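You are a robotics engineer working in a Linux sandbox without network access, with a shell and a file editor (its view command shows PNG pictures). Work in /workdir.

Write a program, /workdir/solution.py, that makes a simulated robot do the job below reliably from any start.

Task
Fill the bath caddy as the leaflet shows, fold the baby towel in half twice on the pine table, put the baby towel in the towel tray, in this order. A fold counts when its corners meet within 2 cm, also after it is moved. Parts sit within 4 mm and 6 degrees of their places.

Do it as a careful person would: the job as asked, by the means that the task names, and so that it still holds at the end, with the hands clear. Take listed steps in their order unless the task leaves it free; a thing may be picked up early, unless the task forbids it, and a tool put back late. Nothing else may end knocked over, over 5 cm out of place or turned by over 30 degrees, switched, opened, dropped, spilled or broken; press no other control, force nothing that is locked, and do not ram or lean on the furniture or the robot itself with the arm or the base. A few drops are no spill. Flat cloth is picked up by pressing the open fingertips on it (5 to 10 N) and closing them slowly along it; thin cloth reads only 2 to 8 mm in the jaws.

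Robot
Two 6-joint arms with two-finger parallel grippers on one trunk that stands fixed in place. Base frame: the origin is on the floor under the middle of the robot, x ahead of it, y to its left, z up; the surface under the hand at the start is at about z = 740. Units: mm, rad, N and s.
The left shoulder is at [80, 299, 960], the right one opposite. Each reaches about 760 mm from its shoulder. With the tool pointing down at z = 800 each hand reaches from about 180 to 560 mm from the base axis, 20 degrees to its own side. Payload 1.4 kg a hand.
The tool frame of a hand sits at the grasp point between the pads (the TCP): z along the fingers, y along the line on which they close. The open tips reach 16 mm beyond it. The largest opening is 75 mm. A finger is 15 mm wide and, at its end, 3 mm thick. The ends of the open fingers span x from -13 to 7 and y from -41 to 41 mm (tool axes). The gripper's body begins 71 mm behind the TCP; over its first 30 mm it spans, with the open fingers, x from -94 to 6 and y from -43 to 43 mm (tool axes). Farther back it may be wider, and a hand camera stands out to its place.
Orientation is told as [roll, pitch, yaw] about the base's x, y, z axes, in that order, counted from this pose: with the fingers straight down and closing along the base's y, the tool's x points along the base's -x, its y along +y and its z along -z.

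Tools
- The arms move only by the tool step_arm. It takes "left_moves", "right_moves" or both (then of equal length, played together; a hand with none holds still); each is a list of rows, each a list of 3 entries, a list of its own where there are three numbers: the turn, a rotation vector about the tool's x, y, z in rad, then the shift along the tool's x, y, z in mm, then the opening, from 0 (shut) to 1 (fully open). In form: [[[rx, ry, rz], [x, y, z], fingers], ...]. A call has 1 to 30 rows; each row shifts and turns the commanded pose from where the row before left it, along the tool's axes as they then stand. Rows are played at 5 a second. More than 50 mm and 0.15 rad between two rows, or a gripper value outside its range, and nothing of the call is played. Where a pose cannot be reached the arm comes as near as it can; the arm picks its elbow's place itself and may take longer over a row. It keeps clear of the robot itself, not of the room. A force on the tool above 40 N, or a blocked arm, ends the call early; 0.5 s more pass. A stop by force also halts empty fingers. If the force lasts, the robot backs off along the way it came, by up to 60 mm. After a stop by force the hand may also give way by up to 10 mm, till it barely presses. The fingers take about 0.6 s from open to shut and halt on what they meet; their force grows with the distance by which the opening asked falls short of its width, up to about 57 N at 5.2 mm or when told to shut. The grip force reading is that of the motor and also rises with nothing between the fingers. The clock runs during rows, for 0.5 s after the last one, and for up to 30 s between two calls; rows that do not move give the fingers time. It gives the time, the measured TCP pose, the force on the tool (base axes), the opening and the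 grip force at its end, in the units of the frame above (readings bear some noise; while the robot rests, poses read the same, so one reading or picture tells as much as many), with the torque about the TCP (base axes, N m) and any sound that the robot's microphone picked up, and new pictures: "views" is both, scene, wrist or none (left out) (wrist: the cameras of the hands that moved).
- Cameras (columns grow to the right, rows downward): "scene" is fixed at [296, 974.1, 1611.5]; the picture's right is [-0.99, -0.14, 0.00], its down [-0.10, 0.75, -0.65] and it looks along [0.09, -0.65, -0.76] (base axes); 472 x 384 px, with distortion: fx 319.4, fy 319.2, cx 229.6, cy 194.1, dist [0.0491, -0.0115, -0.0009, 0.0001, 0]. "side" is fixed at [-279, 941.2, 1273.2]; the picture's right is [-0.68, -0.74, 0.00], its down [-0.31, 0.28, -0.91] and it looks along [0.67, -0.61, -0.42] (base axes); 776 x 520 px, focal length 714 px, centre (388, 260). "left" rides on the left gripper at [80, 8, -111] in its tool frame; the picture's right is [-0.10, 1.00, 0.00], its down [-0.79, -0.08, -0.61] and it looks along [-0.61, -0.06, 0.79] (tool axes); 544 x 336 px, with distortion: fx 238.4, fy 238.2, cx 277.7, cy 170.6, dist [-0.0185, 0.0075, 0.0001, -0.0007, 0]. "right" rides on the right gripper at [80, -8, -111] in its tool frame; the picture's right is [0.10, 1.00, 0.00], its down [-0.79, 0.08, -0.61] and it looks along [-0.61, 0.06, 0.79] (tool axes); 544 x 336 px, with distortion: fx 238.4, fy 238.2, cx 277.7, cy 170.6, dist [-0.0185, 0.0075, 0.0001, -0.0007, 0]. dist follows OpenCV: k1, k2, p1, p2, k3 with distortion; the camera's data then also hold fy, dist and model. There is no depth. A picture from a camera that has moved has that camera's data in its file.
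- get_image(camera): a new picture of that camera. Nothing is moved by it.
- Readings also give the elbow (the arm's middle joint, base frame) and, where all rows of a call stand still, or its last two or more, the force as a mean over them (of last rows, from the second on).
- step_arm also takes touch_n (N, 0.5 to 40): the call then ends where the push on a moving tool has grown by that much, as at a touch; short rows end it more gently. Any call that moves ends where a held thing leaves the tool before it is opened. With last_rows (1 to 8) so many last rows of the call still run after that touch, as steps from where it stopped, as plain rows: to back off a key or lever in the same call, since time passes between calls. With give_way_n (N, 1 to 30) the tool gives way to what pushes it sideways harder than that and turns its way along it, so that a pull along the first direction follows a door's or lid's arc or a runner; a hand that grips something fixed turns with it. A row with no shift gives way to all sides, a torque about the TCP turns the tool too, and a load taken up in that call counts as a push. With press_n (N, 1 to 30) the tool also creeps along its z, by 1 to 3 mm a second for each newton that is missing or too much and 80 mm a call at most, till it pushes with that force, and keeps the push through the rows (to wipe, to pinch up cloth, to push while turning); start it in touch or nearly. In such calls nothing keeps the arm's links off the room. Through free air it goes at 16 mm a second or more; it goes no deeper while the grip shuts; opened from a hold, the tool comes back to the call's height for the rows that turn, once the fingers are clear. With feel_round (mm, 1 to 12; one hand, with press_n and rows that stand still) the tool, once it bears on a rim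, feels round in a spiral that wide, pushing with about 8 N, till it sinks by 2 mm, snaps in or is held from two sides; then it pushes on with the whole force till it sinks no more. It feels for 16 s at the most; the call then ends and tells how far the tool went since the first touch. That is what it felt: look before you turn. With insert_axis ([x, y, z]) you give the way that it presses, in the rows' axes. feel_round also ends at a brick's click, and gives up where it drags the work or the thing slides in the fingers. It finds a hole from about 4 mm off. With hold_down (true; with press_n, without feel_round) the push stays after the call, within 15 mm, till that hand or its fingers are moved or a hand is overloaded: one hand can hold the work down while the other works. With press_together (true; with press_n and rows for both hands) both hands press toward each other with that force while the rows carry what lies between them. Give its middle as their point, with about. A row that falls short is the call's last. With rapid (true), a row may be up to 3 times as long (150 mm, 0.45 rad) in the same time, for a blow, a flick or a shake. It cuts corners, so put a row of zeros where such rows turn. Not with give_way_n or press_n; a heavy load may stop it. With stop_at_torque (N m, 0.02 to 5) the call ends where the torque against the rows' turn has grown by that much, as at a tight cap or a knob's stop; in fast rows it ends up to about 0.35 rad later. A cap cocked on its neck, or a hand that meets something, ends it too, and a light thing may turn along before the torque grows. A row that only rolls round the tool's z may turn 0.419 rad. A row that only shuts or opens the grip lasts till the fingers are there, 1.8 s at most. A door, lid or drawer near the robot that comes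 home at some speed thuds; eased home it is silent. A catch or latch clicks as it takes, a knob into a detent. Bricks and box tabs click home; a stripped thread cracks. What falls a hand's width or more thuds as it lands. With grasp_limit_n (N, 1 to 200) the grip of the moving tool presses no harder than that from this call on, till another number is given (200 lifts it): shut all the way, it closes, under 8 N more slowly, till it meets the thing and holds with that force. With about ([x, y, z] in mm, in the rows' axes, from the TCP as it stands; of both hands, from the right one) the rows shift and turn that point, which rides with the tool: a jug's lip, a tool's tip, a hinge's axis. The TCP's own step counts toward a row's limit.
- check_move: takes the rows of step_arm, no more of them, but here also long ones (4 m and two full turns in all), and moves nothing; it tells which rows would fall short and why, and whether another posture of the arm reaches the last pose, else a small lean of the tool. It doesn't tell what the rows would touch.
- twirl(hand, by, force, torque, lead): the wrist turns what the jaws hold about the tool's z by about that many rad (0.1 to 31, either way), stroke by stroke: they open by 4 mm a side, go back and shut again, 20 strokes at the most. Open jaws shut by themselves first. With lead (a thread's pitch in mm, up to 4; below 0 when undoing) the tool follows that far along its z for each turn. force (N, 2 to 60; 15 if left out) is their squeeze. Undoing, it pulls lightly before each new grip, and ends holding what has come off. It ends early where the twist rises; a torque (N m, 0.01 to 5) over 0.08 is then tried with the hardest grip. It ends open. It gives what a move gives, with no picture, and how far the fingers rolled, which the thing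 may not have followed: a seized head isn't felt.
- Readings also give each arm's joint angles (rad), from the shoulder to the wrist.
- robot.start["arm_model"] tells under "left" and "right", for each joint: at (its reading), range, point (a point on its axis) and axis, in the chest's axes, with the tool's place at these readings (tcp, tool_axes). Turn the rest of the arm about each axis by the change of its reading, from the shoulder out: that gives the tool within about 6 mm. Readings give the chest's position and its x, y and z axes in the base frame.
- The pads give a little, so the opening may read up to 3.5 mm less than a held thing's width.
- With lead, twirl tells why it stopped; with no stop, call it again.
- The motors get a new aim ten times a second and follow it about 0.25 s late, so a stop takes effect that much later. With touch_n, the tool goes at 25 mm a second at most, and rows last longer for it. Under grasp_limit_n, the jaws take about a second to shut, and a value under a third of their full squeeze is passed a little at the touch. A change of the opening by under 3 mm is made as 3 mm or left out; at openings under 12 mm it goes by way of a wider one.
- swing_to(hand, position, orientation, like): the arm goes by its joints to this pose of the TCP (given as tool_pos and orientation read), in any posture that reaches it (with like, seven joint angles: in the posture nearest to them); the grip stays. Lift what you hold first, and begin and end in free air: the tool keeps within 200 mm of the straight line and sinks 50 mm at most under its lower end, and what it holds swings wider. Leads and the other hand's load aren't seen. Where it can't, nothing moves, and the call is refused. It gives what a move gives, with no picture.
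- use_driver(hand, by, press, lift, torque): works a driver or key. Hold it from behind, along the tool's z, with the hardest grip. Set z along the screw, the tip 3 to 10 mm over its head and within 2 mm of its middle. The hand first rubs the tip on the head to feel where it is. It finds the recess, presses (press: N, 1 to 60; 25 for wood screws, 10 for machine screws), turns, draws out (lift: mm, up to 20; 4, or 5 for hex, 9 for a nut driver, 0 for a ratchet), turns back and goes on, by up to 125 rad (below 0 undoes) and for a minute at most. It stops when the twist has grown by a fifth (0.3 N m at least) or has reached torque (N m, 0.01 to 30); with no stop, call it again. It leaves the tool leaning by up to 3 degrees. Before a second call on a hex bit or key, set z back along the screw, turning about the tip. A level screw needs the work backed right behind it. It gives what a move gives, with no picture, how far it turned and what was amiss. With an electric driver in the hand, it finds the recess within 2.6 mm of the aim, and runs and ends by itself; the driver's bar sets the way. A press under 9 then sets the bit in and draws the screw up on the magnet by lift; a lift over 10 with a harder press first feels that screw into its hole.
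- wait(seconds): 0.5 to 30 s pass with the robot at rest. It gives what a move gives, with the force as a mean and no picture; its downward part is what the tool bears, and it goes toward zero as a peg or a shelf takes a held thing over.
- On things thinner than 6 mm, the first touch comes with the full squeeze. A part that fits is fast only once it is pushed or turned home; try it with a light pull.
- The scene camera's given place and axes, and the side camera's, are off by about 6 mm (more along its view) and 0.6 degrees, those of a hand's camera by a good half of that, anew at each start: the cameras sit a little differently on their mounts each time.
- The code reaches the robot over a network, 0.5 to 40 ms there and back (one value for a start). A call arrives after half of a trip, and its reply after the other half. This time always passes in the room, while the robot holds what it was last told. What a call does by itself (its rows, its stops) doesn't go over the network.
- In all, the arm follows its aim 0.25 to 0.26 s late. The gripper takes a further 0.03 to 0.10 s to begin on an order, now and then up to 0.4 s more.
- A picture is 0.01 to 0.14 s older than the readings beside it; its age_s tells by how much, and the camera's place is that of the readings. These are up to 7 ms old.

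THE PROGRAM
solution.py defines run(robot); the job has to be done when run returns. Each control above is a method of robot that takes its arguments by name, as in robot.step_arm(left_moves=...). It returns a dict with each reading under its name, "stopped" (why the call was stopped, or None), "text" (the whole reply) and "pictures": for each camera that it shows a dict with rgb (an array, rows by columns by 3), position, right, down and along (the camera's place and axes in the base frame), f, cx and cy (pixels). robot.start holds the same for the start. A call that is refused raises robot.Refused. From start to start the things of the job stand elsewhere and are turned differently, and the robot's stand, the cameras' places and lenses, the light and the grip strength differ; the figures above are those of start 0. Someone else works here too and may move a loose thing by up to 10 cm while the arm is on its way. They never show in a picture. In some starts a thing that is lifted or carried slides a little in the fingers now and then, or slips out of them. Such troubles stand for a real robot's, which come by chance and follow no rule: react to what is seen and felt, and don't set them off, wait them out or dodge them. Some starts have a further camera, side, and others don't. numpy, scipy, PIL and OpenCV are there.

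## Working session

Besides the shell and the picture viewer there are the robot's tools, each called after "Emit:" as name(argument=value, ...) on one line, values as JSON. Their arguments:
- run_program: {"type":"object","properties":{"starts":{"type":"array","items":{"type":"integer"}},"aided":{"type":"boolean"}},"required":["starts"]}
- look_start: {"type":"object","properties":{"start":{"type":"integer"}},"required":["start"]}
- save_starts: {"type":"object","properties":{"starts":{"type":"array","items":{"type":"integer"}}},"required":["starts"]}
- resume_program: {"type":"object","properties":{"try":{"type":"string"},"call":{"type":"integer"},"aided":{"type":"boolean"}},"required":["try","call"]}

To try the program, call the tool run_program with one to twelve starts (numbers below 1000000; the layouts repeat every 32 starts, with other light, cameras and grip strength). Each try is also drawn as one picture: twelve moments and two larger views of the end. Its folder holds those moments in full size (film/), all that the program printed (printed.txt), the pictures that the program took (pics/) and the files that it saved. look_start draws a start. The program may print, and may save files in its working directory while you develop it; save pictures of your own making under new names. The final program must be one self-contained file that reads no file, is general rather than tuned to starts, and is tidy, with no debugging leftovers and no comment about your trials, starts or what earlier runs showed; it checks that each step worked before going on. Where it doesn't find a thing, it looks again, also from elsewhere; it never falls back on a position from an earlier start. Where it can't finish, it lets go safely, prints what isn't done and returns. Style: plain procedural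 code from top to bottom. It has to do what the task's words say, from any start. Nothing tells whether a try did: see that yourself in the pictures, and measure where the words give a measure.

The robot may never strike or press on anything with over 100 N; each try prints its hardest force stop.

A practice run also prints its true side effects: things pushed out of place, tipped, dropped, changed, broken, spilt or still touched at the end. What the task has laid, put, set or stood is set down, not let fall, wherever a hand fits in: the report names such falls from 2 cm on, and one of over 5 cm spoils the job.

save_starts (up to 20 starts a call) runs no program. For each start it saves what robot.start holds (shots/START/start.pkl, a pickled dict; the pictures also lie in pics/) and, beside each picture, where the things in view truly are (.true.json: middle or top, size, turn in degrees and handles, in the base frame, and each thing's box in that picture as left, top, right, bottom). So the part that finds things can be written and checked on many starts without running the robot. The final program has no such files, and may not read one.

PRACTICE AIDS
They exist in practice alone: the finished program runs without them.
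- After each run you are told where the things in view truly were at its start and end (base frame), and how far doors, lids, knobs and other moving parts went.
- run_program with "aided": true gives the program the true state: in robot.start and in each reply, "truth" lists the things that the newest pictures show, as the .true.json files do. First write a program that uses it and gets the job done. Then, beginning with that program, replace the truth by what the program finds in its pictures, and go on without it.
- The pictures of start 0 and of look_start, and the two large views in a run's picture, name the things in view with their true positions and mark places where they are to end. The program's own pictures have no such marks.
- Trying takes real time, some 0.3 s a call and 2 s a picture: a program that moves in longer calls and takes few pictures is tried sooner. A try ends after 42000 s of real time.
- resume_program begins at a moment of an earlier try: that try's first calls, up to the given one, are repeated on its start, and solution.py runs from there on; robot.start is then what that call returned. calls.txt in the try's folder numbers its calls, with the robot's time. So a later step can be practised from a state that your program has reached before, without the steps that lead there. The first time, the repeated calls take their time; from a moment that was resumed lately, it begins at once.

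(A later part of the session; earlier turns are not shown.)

```bash
cd /workdir && ls && ls src dev tmp && wc -l src/*.py
```

```text
dev
pics
runs
shots
solution.py
src
src_049
src_050
src_051
src_053
src_057
src_070
src_075
src_077
src_078
src_091
src_093
start0
tmp
dev:
__pycache__
arm0.py
build.sh
cadfit.py
cam0.py
cloth.py
common.py
errfit.py
kin.py
lib.py
spy.py
spy_unsnag.py
spyt.py
t_cal.py
t_err.py
t_err2.py
t_err3.py
tail_all.py
tail_f.py
tail_geo.py
tail_l.py
tail_nudge.py
tail_t.py
tail_wedge.py
tail_x.py
unsnag.py
watch.py

src:
p0_head.py
p1_arm.py
p1b_solids.py
p2_cam.py
p3_see.py
p4_things.py
p5_plan.py
p6_caddy.py
p7_towel.py
p8_run.py

tmp:
__pycache__
a.png
b.png
b1.py
b2.py
brv.pkl
c1.py
c2.py
cm.py
crop.sh
d1.py
d2.py
data.py
e1.py
e10.py
e11.py
e12.py
e2.py
e3.py
e4.py
e5.py
e6.py
e7.py
e8.py
e9.py
ed.py
edit1.py
edit2.py
f1.pkl
f1.py
f2.py
f3.py
f3_0.pkl
f3_1.pkl
f4.py
f5.py
f6.py
g1.py
g2.py
g3.py
gp.py
h1.py
h2.py
hl.py
hv16.pkl
hv18.pkl
hv31.pkl
hv34.pkl
hv35.pkl
hv38.pkl
hv40.pkl
hv43.pkl
hv44.pkl
hv52.pkl
hv53.pkl
hv60.pkl
k0.py
k1.py
k2.py
k3.py
k_049_start34.pkl
k_050_start10.pkl
k_050_start11.pkl
k_050_start12.pkl
k_050_start23.pkl
k_050_start35.pkl
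k_050_start6.pkl
k_050_start8.pkl
k_050_start9.pkl
l1.py
land.txt
last.sh
lg.sh
ln.sh
log.txt
lw.sh
lx.sh
lz.sh
mont.py
o1.txt
o2.txt
ov.py
ov2.py
ov3.py
picks.pkl
prof.pkl
seg.sh
sh1.py
sh2.py
shapefit.py
sl.pkl
sl.py
sl2.py
sl3.py
sn.py
st.py
st.sh
t1.py
t2.py
t3.py
t4.py
t5.py
t6.py
t7.py
t8.py
t9.py
tc.py
tl.py
truth.py
ts.py
tv.py
variant.txt
vv.py
vw.py
w1.py
w2.py
x_diag.py
x_fold1.py
x_fold2.py
x_nearfar.py
y1.py
y2.py
z0.txt
z1.py
z1.txt
z10.py
z11.py
z12.py
z2.py
z3.py
z4.py
z5.py
z6.py
z7.py
z7a.txt
z7b.py
z7b.txt
z7c.py
z8.py
z9.py
zv.py
    21 src/p0_head.py
   351 src/p1_arm.py
    29 src/p1b_solids.py
   270 src/p2_cam.py
   164 src/p3_see.py
   158 src/p4_things.py
   225 src/p5_plan.py
   441 src/p6_caddy.py
   487 src/p7_towel.py
    37 src/p8_run.py
  2183 total
```

```bash
cd /workdir && cat src/p7_towel.py
```

```text
# ---------------------------------------------------------- seeing the towel
# An edge's frame lies at its middle, with x into the cloth.

TOWEL_LENGTH, TOWEL_WIDTH = 338.0, 260.0
TOWEL_SHAPES = [(345, 260), (175, 266), (178, 138)]
TRAY_PARTS = [(block(228, 188, (0, 18, 4), (28, 18, 0)), "sky")]
TRAY_SOLID = (0, 0, 114, 94, 18, 0, 28)


def with_tray(world):
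    return gather(bodies(world) + [(world.tray, [TRAY_SOLID])])


def patch_box(views, colour, height):
    """The frame and the size of the least rectangle round the largest patch of a colour on a level, or None."""
    centre = np.array([450.0, -50.0])
    charts = [from_above(view, colour_map(view, colour), centre, (800, 1200), TABLE + height, 2.0) for view in views]
    share = sum(chart * seen for chart, seen in charts) / (sum(seen for _, seen in charts) + 0.01)
    rims = cv2.findContours(cv2.morphologyEx(np.uint8(share > 0.4), cv2.MORPH_OPEN, np.ones((3, 3))), cv2.RETR_EXTERNAL, cv2.CHAIN_APPROX_NONE)[0]
    rims = [rim for rim in rims if cv2.contourArea(rim) > 2000]
    if not rims:
        return None
    rim = max(rims, key=cv2.contourArea)
    R = rot_z(wrap(np.radians(cv2.minAreaRect(rim)[2]), np.pi / 2))
    points = (centre + 2 * rim[:, 0] - np.array(share.shape[::-1]) + 1) @ R[:2, :2]
    return (R @ np.r_[(points.min(0) + points.max(0)) / 2, TABLE], R), np.ptp(points, axis=0) + 2


def edge_of(frame, size, quarter, height):
    """An edge of a rectangle and its half length: the near, right, far or left one for quarter 0 to 3."""
    R = frame[1] @ rot_z(quarter * np.pi / 2)
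    return (frame[0] - R[:, 0] * size[quarter % 2] / 2 + height * UP, R), size[1 - quarter % 2] / 2


def cloth_ends(view, spots, outward, search, screens):
    """How far out from each spot the picture shows the cloth to end, and where it shows that plainly."""
    offsets = np.arange(-search - 6, search + 6.01, 0.5)
    points = spots[:, None] + offsets[:, None] * outward
    pixels = project(view, points).reshape(*points.shape[:2], 2)
    seen = in_sight(view, pixels) & ~screened(view.p, points.reshape(-1, 3), screens).reshape(points.shape[:2])
    cloth, unseen = np.cumsum(sample(colour_map(view, "purple"), pixels), 1), np.cumsum(~seen, 1)
    drop = (2 * cloth[:, 12:-12] - cloth[:, :-24] - cloth[:, 24:]) / 12 * (unseen[:, 24:] == unseen[:, :-24])
    return offsets[12 + drop.argmax(1)], drop.max(1) > 0.6


def see_edge(views, edge, half, screens, search=35):
    """An edge of the towel and its half length, as pictures show it and the two edges beside it; None if they don't."""
    for reach in (search, 12):
        lines = [(np.array([[0, y, 0] for y in np.linspace(15 - half, half - 15, 24)]), np.array([-1, 0, 0]))]
        lines += [(np.array([[x, side * half, 0] for x in range(15, 100, 7)]), np.array([0, side, 0])) for side in (1, -1)]
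        rows = []
        for (spots, outward), view in product(lines, views):
            found, plain = cloth_ends(view, placed(spots, edge), edge[1] @ outward, reach, screens)
            rows += [[*outward[:2], abs(outward[1]), np.cross(spot, outward)[2] * 1e-3, gap] for spot, gap in zip(spots[plain], found[plain])]
        rows = np.reshape(rows, (-1, 5))
        if (rows[:, 2] == 0).sum() < 6 or (rows[:, 2] == 1).sum() < 4:
            return None
        step = robust_step(rows[:, :4], -rows[:, 4], reach / 6, np.diag(1 / np.square([40, 40, 5, 100])), np.zeros(4))[0]
        edge, half = compose(edge, (np.r_[step[:2], 0], rot_z(step[3] * 1e-3))), half + step[2]
    return edge, half


def corner_offset(view, edge, side, screens):
    """How far the corner on one side of a long edge lies from where that edge has it, by one picture alone."""
    lines = [([[0, side * y, 0] for y in range(55, 121, 5)], [-1, 0, 0]), ([[x, side * TOWEL_WIDTH / 2, 0] for x in range(7, 50, 3)], [0, side, 0])]
    ends = [(edge[1] @ outward, *cloth_ends(view, placed(np.array(spots, float), edge), edge[1] @ outward, 14, screens)) for spots, outward in lines]
    return sum((outward * np.median(found[plain]) for outward, found, plain in ends if plain.sum() > 3), np.zeros(3))


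def hover_at(arm, world, point):
    """Go to high above a point, with the camera on the table ahead."""
    lean = np.interp(np.linalg.norm(point[:2] - shoulder(arm)[:2]), [260, 390, 450, 510], [-0.08, 0.14, 0.28, 0.48])
    R = rot_z(heading(arm, point)) @ rot_y(-lean) @ tool_axes(-heading(arm, point))
    follow((arm, travel(arm, world, lifted(arm, (np.r_[point[:2], TABLE], R), 250))), rest=2)


def view_table(arm, world, place):
    hover_at(arm, world, np.array(place, float))
    return look(arm)


def see_towel(world):
    """The towel's outline in pictures from both hands, and how often that shows it to be folded (None: crumpled)."""
    views = []
    for places in ([(250, 270), (250, -160)], [(390, 200), (390, -90)], [(300, 420), (330, -330)]):
        views += [view_table(arm, world, place) for arm, place in zip(world.arms, places)]
        box = patch_box(views, "purple", 8)
        if box and len(views) > 2:
            folds = [k for k, shape in enumerate(TOWEL_SHAPES) if np.abs(box[1] - shape).max() < 28]
            return Record(views=views, frame=box[0], size=box[1], folds=folds[0] if folds else None)
    raise Trouble("the towel was not found")


def towel_edge(world, towel, quarter):
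    height = (3, 7, 14)[towel.folds]
    found = see_edge(towel.views, *edge_of(*patch_box(towel.views, "purple", height), quarter, height), with_tray(world))
    if found is None:
        raise Trouble("the towel's edge was not seen")
    return found


def tray_in(view, world):
    """Find the tray in a picture, where it was or where its colour is. Its frame has x along its long sides."""
    guesses = [world.tray] if world.tray else []
    box = patch_box([view], "sky", 28)
    if box and np.abs(np.sort(box[1])[::-1] - np.multiply(TRAY_SOLID[2:4], 2)).max() < 20:
        (p, R), size = box
        guesses.append((p, rot_z(wrap(yaw_of(R) + (size[0] < size[1]) * np.pi / 2, np.pi))))
    fits = [fit_outline([view], TRAY_PARTS, pose, freedom(pose, [10, 10, 3], [10, 10, 60]), None, (12, 8, 5, 3, 2, 2)) for pose in guesses]
    (p, R), share, count = max(fits, key=lambda fit: fit[1] * fit[2], default=((None, None), 0, 0))
    if share < 0.55 or count < 60:
        return None
    world.tray = levelled((np.r_[p[:2], TABLE], R))
    return world.tray


def see_tray(arm, world):
    for place in [(330, -250), (400, -330), (400, -150), (270, -400), (480, -280)]:
        tray = tray_in(view_table(arm, world, place), world)
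        if tray:
            return tray
    raise Trouble("the towel tray was not found")


# --------------------------------------------------------- handling the towel
# An edge is taken between one finger on the cloth and one on the table beside it.
# The hand is placed by a point of its own, most often the pinch between the tips.

PINCH = np.array([1.0, 0.0, 12.0])
TILTS = np.arange(-0.7, 0.71, 0.05)


def cloth_pose(arm, solids, point, inward, sense, scoop, aside, opening=None):
    """The tool's pose for a pinch at a point, with the jaws closing along inward, and how awkward it is. The tips tilt
    to the left by aside, and inward as nearly by scoop as reach and solids allow. With an opening, the inner tip
    is over the point and the lower one on the table."""
    across = np.cross(UP, inward)
    upright = rot(aside * inward) @ tool_axes(np.arctan2(sense * across[1], sense * across[0]))
    best = Record(cost=np.inf, pose=None)
    for dislike, ahead in sorted((16 * (ahead - scoop) ** 2, ahead) for ahead in ([scoop] if opening else TILTS)):
        if dislike > best.cost:
            break
        R = rot(-ahead * across) @ upright
        p = point - R @ PINCH
        if opening:
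            tips = [R @ [1, side * (opening / 2 + 1.5), 16] for side in (-sense, sense)]
            p = np.r_[(point - tips[0])[:2], TABLE + 1 - min(tips[0][2], tips[1][2])]
        q = motors_for(arm, p, R)
        if slack(q) > 0.06:
            body = arm_spheres(arm, q, hand_spheres(opening) if opening else PALM)
            gap = min(clearance(body, solids), lowest(body[-len(PALM) - 3:]) - TABLE - 15)
            cost = dislike + (max(1.05 - elbow_bend(arm, q), 0) / 0.3) ** 2 + max(2 - gap, 0) ** 2
            best = Record(cost=cost, pose=(p, R)) if cost < best.cost else best
    return best


def beside(world, arm, pose, margin=40):
    """The solids in the way of one arm while the other holds a pose, if any."""
    spheres = [] if pose is None else arm_spheres(arm, motors_for(arm, *pose), PALM) + [0, 0, 0, margin]
    return gather(bodies(world) + [((np.array([x, y, z]), np.eye(3)), [(0, 0, r, r, r, -r, r)]) for x, y, z, r in spheres])


def glide(arms, paths, step=18.0, **options):
    """Take each arm's pinch straight through the poses of its path, all arms in step."""
    ways, postures = [[tool_pose(arm), *path] for arm, path in zip(arms, paths)], [[] for _ in arms]
    for k in range(1, len(ways[0])):
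        count = max(len(line(arm, way[k - 1], way[k], step, PINCH)) for arm, way in zip(arms, ways))
        for arm, way, run in zip(arms, ways, postures):
            run += line(arm, way[k - 1], way[k], step, PINCH, count)
    reply = follow(*zip(arms, postures), **options)
    gaps = [compose(invert(path[-1]), tool_pose(arm)) for arm, path in zip(arms, paths)]
    if any(np.linalg.norm(p) + 150 * np.linalg.norm(rot_vector(R)) > 45 for p, R in gaps):
        for arm in arms:
            regain_command(arm, reply)
        raise Trouble("the arms fell short of their goal")


def set_jaws(arms, opening):
    """Go to an opening at once. A halt because the cloth moves in the jaws does no harm."""
    for _ in range(2):
        try:
            return play([(arm, [arm.command] * 2, [opening / 75] * 2) for arm in arms], grasp_limit_n=200)
        except Trouble as trouble:
            print("While working the jaws: %s" % trouble)


def hover_over(arms, world, poses, opening):
    """Bring the open hands over poses; two hands come from the sides."""
    for arm, (p, R) in list(zip(arms, poses))[::-1]:
        arm.grip = opening / 75
        wide = lifted(arm, (p + [10, 50 * arm.side, 0], R), 140) if len(arms) > 1 else lifted(arm, (p, R), 70)
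        follow((arm, travel(arm, world, wide)), rest=2)
    if len(arms) > 1:
        glide(arms, [[lifted(arm, pose, height) for height in (130, 70)] for arm, pose in zip(arms, poses)], step=25, rest=2)


def press_on(arms, poses, depth, inside=np.zeros(3)):
    """From above, press the fingertips on the cloth. Gives the poses that the hands then strive for.
    Close to the tray they come down further inside, and make room by going outward."""
    stops = [(inside, 45), (inside, 19), (0, 19), (0, 10)] if inside.any() else [(0, 10)]
    glide(arms, [[lifted(arm, (p + aside, R), height) for aside, height in stops] for arm, (p, R) in zip(arms, poses)], step=10, learn=0.6)
    pressed = [(p - depth * (UP + 0.3 * rot_z(heading(arm, p))[:, 0]), R) for arm, (p, R) in zip(arms, poses)]
    try:
        glide(arms, [[pose] for pose in pressed], step=6, learn=0)
    except Trouble as trouble:
        print("While pressing on the towel: %s" % trouble)
        pressed = [((p + pose[0]) / 2, R) for (p, R), pose in zip(pressed, poses)]
        glide(arms, [[pose] for pose in pressed], step=6, learn=0)
    if any(miss(arm, *pose, PINCH)[2] < -12 for arm, pose in zip(arms, poses)):
        raise Trouble("a finger came down on something")
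    return pressed


def shut_from_outside(arm, pose, way, opening):
    """Shut the jaws while the hand goes a way inward, so that the inner finger doesn't drag the top layer."""
    commands = with_leads(arm, line(arm, pose, (pose[0] + way, pose[1]), 1, count=4))[0]
    grips = [width / 75 * (width > 12) for width in np.linspace(opening, 0, 5)[1:]]
    try:
        play([(arm, commands + commands[-1:], grips + [0])], grasp_limit_n=200)
    except Trouble as trouble:
        print("While working the jaws: %s" % trouble)
        set_jaws([arm], 0)


def release(arms, opening):
    """Let the cloth go and rise from it."""
    set_jaws(arms, opening)
    for height, step in ((30, 10), (50, 25)):
        glide(arms, [[lifted(arm, tool_pose(arm), height)] for arm in arms], step=step, learn=0)


def hand_poses(world, hold, frame, knot):
    """The poses of the holding hands at a knot (x, y, height, scoop) of a frame whose x points into the cloth
    as it lay, and their cost. At height 0 the open fingers stand on the cloth."""
    (x, y, height, scoop), poses, cost = knot, [], 0
    for arm, aside, offset in zip(hold.arms, hold.asides, hold.offsets):
        point = np.r_[(placed(np.array([x, y + arm.side * (hold.taut if height else hold.apart) / 2, 0]), frame) + offset)[:2], TABLE + height]
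        way = cloth_pose(arm, beside(world, hold.arms[0], poses[0] if poses else None), point, frame[1][:, 0], 1 if poses else -1,
                         scoop, aside, None if height else hold.opening)
        poses, cost = poses + [way.pose], cost + way.cost
    return poses, cost


def reachable_poses(world, hold, frame, knot):
    poses, cost = hand_poses(world, hold, frame, knot)
    if np.isinf(cost + hold.cost):
        raise Trouble("the towel is out of reach")
    return poses


def plan_hold(world, arms, grip, stops):
    """A grip with its arms, its cost, and for each arm the sideways tilt that best suits all stops (frame, knot).
    That tilt stays the same till the release, or the hand would twist the cloth."""
    hold = Record(**vars(grip), arms=arms, asides=[], offsets=[np.zeros(3)] * len(arms), cost=np.inf)
    for count, arm in enumerate(arms):
        chosen, hold.cost = hold.asides[:count], np.inf
        for dislike, aside in sorted((grip.upright * (aside + arm.side * grip.splay) ** 2, aside) for aside in TILTS):
            if dislike < hold.cost:
                trial = Record(**{**vars(hold), "asides": chosen + [aside]})
                cost = dislike + sum(hand_poses(world, trial, *stop)[1] for stop in stops)
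                hold.cost, hold.asides = min((hold.cost, hold.asides), (cost, trial.asides))
        if np.isinf(hold.cost):
            break
    return hold


def stand_back(world, busy):
    for arm in world.arms:
        if all(arm is not other for other in busy):
            hover_at(arm, world, shoulder(arm) + [190, 60 * arm.side, 0])


def take_edge(world, hold, found):
    """Look at an edge of the towel from close by and grip it. Gives its frame."""
    stand_back(world, hold.arms)
    hover_over(hold.arms, world, reachable_poses(world, hold, found[0], hold.start), hold.opening)
    views = [look(arm) for arm in hold.arms]
    close = see_edge(views, *found, with_tray(world), 20)
    if close is None or np.linalg.norm(close[0][0] - found[0][0]) > 15:
        raise Trouble("the towel is not where it was")
    if hold.apart:
        hold.offsets = [corner_offset(view, close[0], arm.side, with_tray(world)) for arm, view in zip(hold.arms, views)]
    else:
        tray_in(views[0], world)
    poses, inward = reachable_poses(world, hold, close[0], hold.start), close[0][1][:, 0]
    fingers = finger_spheres(hold.opening)
    gap = clearance(np.c_[placed(fingers[:, :3], poses[-1]), fingers[:, 3]], gather([(world.tray, [TRAY_SOLID])]))
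    pressed = press_on(hold.arms, poses, hold.depth, np.clip(8 - gap, 0, 24) * inward)
    if hold.advance:
        shut_from_outside(hold.arms[0], pressed[0], hold.advance * inward, hold.opening)
    else:
        set_jaws(hold.arms, 0)
    if any(not hold.least < arm.width < hold.least + 9 for arm in hold.arms):
        raise Trouble("the towel's edge was not caught")
    return close[0]


def carry(world, hold, frame, knots):
    """Take the held edge through knots of a frame. Gives the level way by which it stays behind the last one."""
    paths = list(zip(*(reachable_poses(world, hold, frame, knot) for knot in knots)))
    glide(hold.arms, paths, learn=0)
    if any(arm.width < 0.6 * hold.least for arm in hold.arms):
        raise Trouble("the towel slipped out of the fingers")
    return np.mean([miss(arm, *path[-1], PINCH) for arm, path in zip(hold.arms, paths)], 0) * [1, 1, 0]


# ---------------------------------------------------------- folding the towel
# The first fold leaves the top layer a little to the left, because the second
# fold takes more cloth from its outer layer than from its inner one.

SINGLE = Record(opening=36.0, start=(24, 0, 0, 0.1), depth=9.0, advance=0, least=1.2, upright=12, splay=0.15, apart=237.0, taut=253.0)
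DOUBLE = Record(opening=44.0, start=(33, 0, 0, 0.25), depth=9.0, advance=17, least=3.0, upright=50, splay=0, apart=0, taut=0)
FOURFOLD = Record(opening=56.0, start=(38, 0, 0, 0.3), depth=9.0, advance=20, least=6.0, upright=20, splay=0, apart=0, taut=0)
STAGGER = 13.0
HEM = 27.0
SHORTFALL = 7.0
SQUARED = -51.0
CLEAR_OF_TRUNK = 230.0


def slide_out(world, towel, distance):
    """Press the open fingertips on the flat towel's far end and draw it away from the robot."""
    frame = compose(towel.frame, (np.array([towel.size[0] / 2 - 75, 18, 0]), rot_z(np.pi / 2)))
    ends = [(frame, (0, 0, 0, 0)), ((frame[0] + [distance, 0, 0], frame[1]), (0, 0, 0, 0))]
    flat = Record(**{**vars(SINGLE), "apart": 0.0, "splay": 0.0})
    hold = min((plan_hold(world, [arm], flat, ends) for arm in world.arms), key=lambda hold: hold.cost)
    start, end = (reachable_poses(world, hold, *stop) for stop in ends)
    stand_back(world, hold.arms)
    hover_over(hold.arms, world, start, hold.opening)
    press_on(hold.arms, start, 6)
    glide(hold.arms, [[(end[0][0] - 6 * UP, end[0][1])]], step=8, learn=0)
    release(hold.arms, hold.opening)


def room_for(frame, solids, xs, y):
    """The least gap between the solids and a line on the table, along a frame's x."""
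    return clearance(np.c_[placed(np.array([[x, y, 5] for x in xs], float), frame), np.zeros(len(xs))], solids)


def free_place(world, nearest):
    """A frame for the first fold's line, close to the nearest one possible, with room for the cloth and for a finger at its right."""
    solids = with_tray(world)
    rims = [(range(-20, 180, 10), 130 + STAGGER, 14), (range(-20, 180, 10), -130, 10), (range(65, 110, 10), -130, 36)]

    def crowding(shift):
        frame = compose(nearest, (np.r_[shift, 0], np.eye(3)))
        lacks = [max(wanted - room_for(frame, solids, xs, y), 0) for xs, y, wanted in rims]
        return np.square(lacks) @ [1, 1, 0.4] + np.square(shift) @ [0.02, 0.01]
    return compose(nearest, (np.r_[min(product(range(0, 71, 10), range(-60, 61, 3)), key=crowding), 0], np.eye(3)))


def turned_back(frame):
    return frame[0], frame[1] @ rot_z(np.pi)


def fold_away(world, towel):
    """The first fold: both hands take the near edge, draw the towel flat and lay that edge on the far one."""
    found = towel_edge(world, towel, 0)
    p, R = found[0]
    slant = SINGLE.apart / 2 * abs(R[1, 0])
    if p[0] - slant < CLEAR_OF_TRUNK:
        return slide_out(world, towel, CLEAR_OF_TRUNK + 25 - p[0] + slant)
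    fold = free_place(world, (np.r_[(p + (np.clip(p[0] - 15, 270, 310) + slant - p[0]) * R[:, 0])[:2], TABLE], R))
    far = compose(fold, (np.array([TOWEL_LENGTH / 2, 0, 3]), np.eye(3)))
    draw = [(max(CLEAR_OF_TRUNK + slant - fold[0][0], -65), 0, 25, 0), (-65, 0, 166, 0)]
    lay = [(x, STAGGER, height, 0) for x, height in ((-169, 158), (-72, 88), (-HEM + 1, 43))]
    hold = plan_hold(world, world.arms, SINGLE, [(found[0], SINGLE.start), (fold, draw[0]), (fold, draw[1]), (far, lay[-1])])
    edge = take_edge(world, hold, found)
    held = np.mean([placed(placed(PINCH, tool_pose(arm)), invert(edge))[0] for arm in hold.arms])
    carry(world, hold, edge, [(held, 0, 20, 0.05)])
    carry(world, hold, fold, draw)
    seen = see_edge([look(arm) for arm in hold.arms], turned_back(far), TOWEL_WIDTH / 2, with_tray(world), 45)
    far = turned_back(seen[0]) if seen else far
    behind = carry(world, hold, far, lay[:2])
    hold.offsets = [behind + corner_offset(look(arm), turned_back(far), -arm.side, with_tray(world)) for arm in hold.arms]
    carry(world, hold, far, lay[2:])
    release(hold.arms, 52)


def fold_aside(world, towel):
    """The second fold: one hand takes the middle of the right edge and lays it on the left one.
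    The hand has to stay upright for that, so the right one may first draw the towel its way."""
    edge, half = found = towel_edge(world, towel, 1)
    solids, ways = with_tray(world), []
    room = room_for((edge[0], edge[1] @ rot_z(np.pi / 2)), solids, range(-30, 31, 10), 0)
    grip = Record(**{**vars(DOUBLE), "start": (33, 0, 0, np.interp(room, [25, 36], [0.05, 0.25]))})
    for arm, draw in [(world.arms[0], 0)] + [(world.arms[1], draw) for draw in range(0, 151, 30)]:
        left = compose(edge, (np.array([TOWEL_WIDTH + STAGGER - draw, 0, 0]), np.eye(3)))
        if draw and room_for((left[0], left[1] @ rot_z(np.pi / 2)), solids, range(-90, 91, 10), TOWEL_WIDTH / 2 + 6) < 38:
            break
        hold = plan_hold(world, [arm], grip, [(edge, grip.start), (left, (-HEM - 5, 0, 52, -0.15))])
        ways.append((hold.cost + (draw / 150) ** 2, hold, draw, left))
    _, hold, draw, left = min(ways, key=lambda way: way[0])
    carry(world, hold, take_edge(world, hold, found), [(10, 0, 12, 0.25), (96 - draw - min(draw, 40), 0, 105, 0), (125 - draw, 0, 118, 0)])
    longer = 0
    for search, x, height in ((45, -60, 90), (14, -HEM, 52)):
        seen = see_edge([look(hold.arms[0])], turned_back(left), half, solids, search)
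        left, longer = (turned_back(seen[0]), np.clip(seen[1] - half, -6, 6)) if seen else (left, longer)
        scoop = reachable_poses(world, hold, left, (-HEM, 0, 52, -0.15))[0][1][:, 2] @ left[1][:, 0]
        hold.offsets = [carry(world, hold, left, [(x - 5 + 20 * scoop, -longer - SHORTFALL, height, -0.15)])]
    release(hold.arms, 52)


def put_in_tray(world, towel):
    """Take the folded towel by its back and draw it over the rim into the tray."""
    arm, across = world.arms[1], (np.zeros(3), rot_z(np.pi / 2))
    tray, found = compose(see_tray(arm, world), across), towel_edge(world, towel, 1)
    way = [(150, 0, 70, 0.3), (100, 0, 80, 0.3), (40, 0, 76, 0.3), (-25, 0, 52, 0.3), (-62, 0, 24, 0.2)]
    hold = plan_hold(world, [arm], FOURFOLD, [(found[0], FOURFOLD.start), (tray, way[0]), (tray, way[-1])])
    carry(world, hold, take_edge(world, hold, found), [(-15, 0, 22, 0.3)])
    carry(world, hold, tray, way[:2])
    seen = tray_in(look(arm), world)
    carry(world, hold, compose(seen, across) if seen else tray, way[2:])
    release([arm], arm.width + 22)


def see_in_tray(arm, world):
    """From above, how far to the left of the tray's middle the towel's back lies; None if the towel isn't in there."""
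    arm.grip = 0.0
    view = view_table(arm, world, (world.tray[0] - 65 * rot_z(heading(arm, world.tray[0]))[:, 0])[:2])
    tray, box = tray_in(view, world), patch_box([view], "purple", 22)
    if tray is None or box is None or np.abs(placed(box[0][0], invert(tray))[:2] / [40, 45]).max() > 1:
        return None
    y = placed(box[0][0], invert(tray))[1] - 66
    found, plain = cloth_ends(view, placed(np.array([[x, y, 18] for x in range(-10, 61, 5)]), tray), -tray[1][:, 1], 25, None)
    return y - (np.median(found[plain]) if plain.any() else 0)


def stroke_top(arm, world, back, height):
    """The top layer falls behind on its way over the rim. Stroke it forward, with the layers under it against the tray's wall."""
    frame = compose(world.tray, (np.zeros(3), rot_z(np.pi / 2)))
    knots = [(x, -25, height, 0) for x in (back + 9, SQUARED + 28)]
    hold = plan_hold(world, [arm], FOURFOLD, [(frame, knot) for knot in knots])
    first, last = (reachable_poses(world, hold, frame, knot)[0] for knot in knots)
    hover_over([arm], world, [first], 0)
    glide([arm], [[lifted(arm, first, 16)]], step=10, learn=0.6)
    glide([arm], [[first]], step=4, learn=0)
    glide([arm], [[last]], step=5, learn=0)
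    release([arm], 0)


def square_up(arm, world):
    """Tell whether the towel lies in the tray, and bring its layers together there."""
    for height in (24, 21, 18):
        back = see_in_tray(arm, world)
        if back is None or back > SQUARED:
            return back is not None
        stroke_top(arm, world, back, height)
    return see_in_tray(arm, world) is not None


def let_towel_go(world):
    """After a mishap, lower whatever is still held of the towel, let go and get clear."""
    low = [arm for arm in world.arms if tool_pose(arm)[0][2] < OVER_ALL + 60]
    holding = [arm for arm in low if holds(arm)]
    try:
        if holding:
            glide(holding, [[(np.r_[p[:2], min(p[2], TABLE + 55)], R)] for p, R in map(tool_pose, holding)], learn=0)
    except Trouble as trouble:
        print("While lowering the towel: %s" % trouble)
    try:
        if low:
            release(low, 44)
    except Trouble as trouble:
        print("While getting clear: %s" % trouble)


def fold_and_put_away(world):
    """Look how far the towel has got and do the next step, till it lies folded in the tray."""
    see_tray(world.arms[1], world)
    for attempt in range(12):
        towel = see_towel(world)
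        away = np.linalg.norm(towel.frame[0] - world.tray[0]) > 50
        if away and towel.folds is None:
            raise Trouble("the towel lies crumpled")
        try:
            if away:
                world.folds = towel.folds
                (fold_away, fold_aside, put_in_tray)[towel.folds](world, towel)
            if world.folds == 2 and square_up(world.arms[1], world):
                return
        except Trouble as trouble:
            print("While handling the towel: %s" % trouble)
            let_towel_go(world)
    raise Trouble("the towel could not be brought any further")
```

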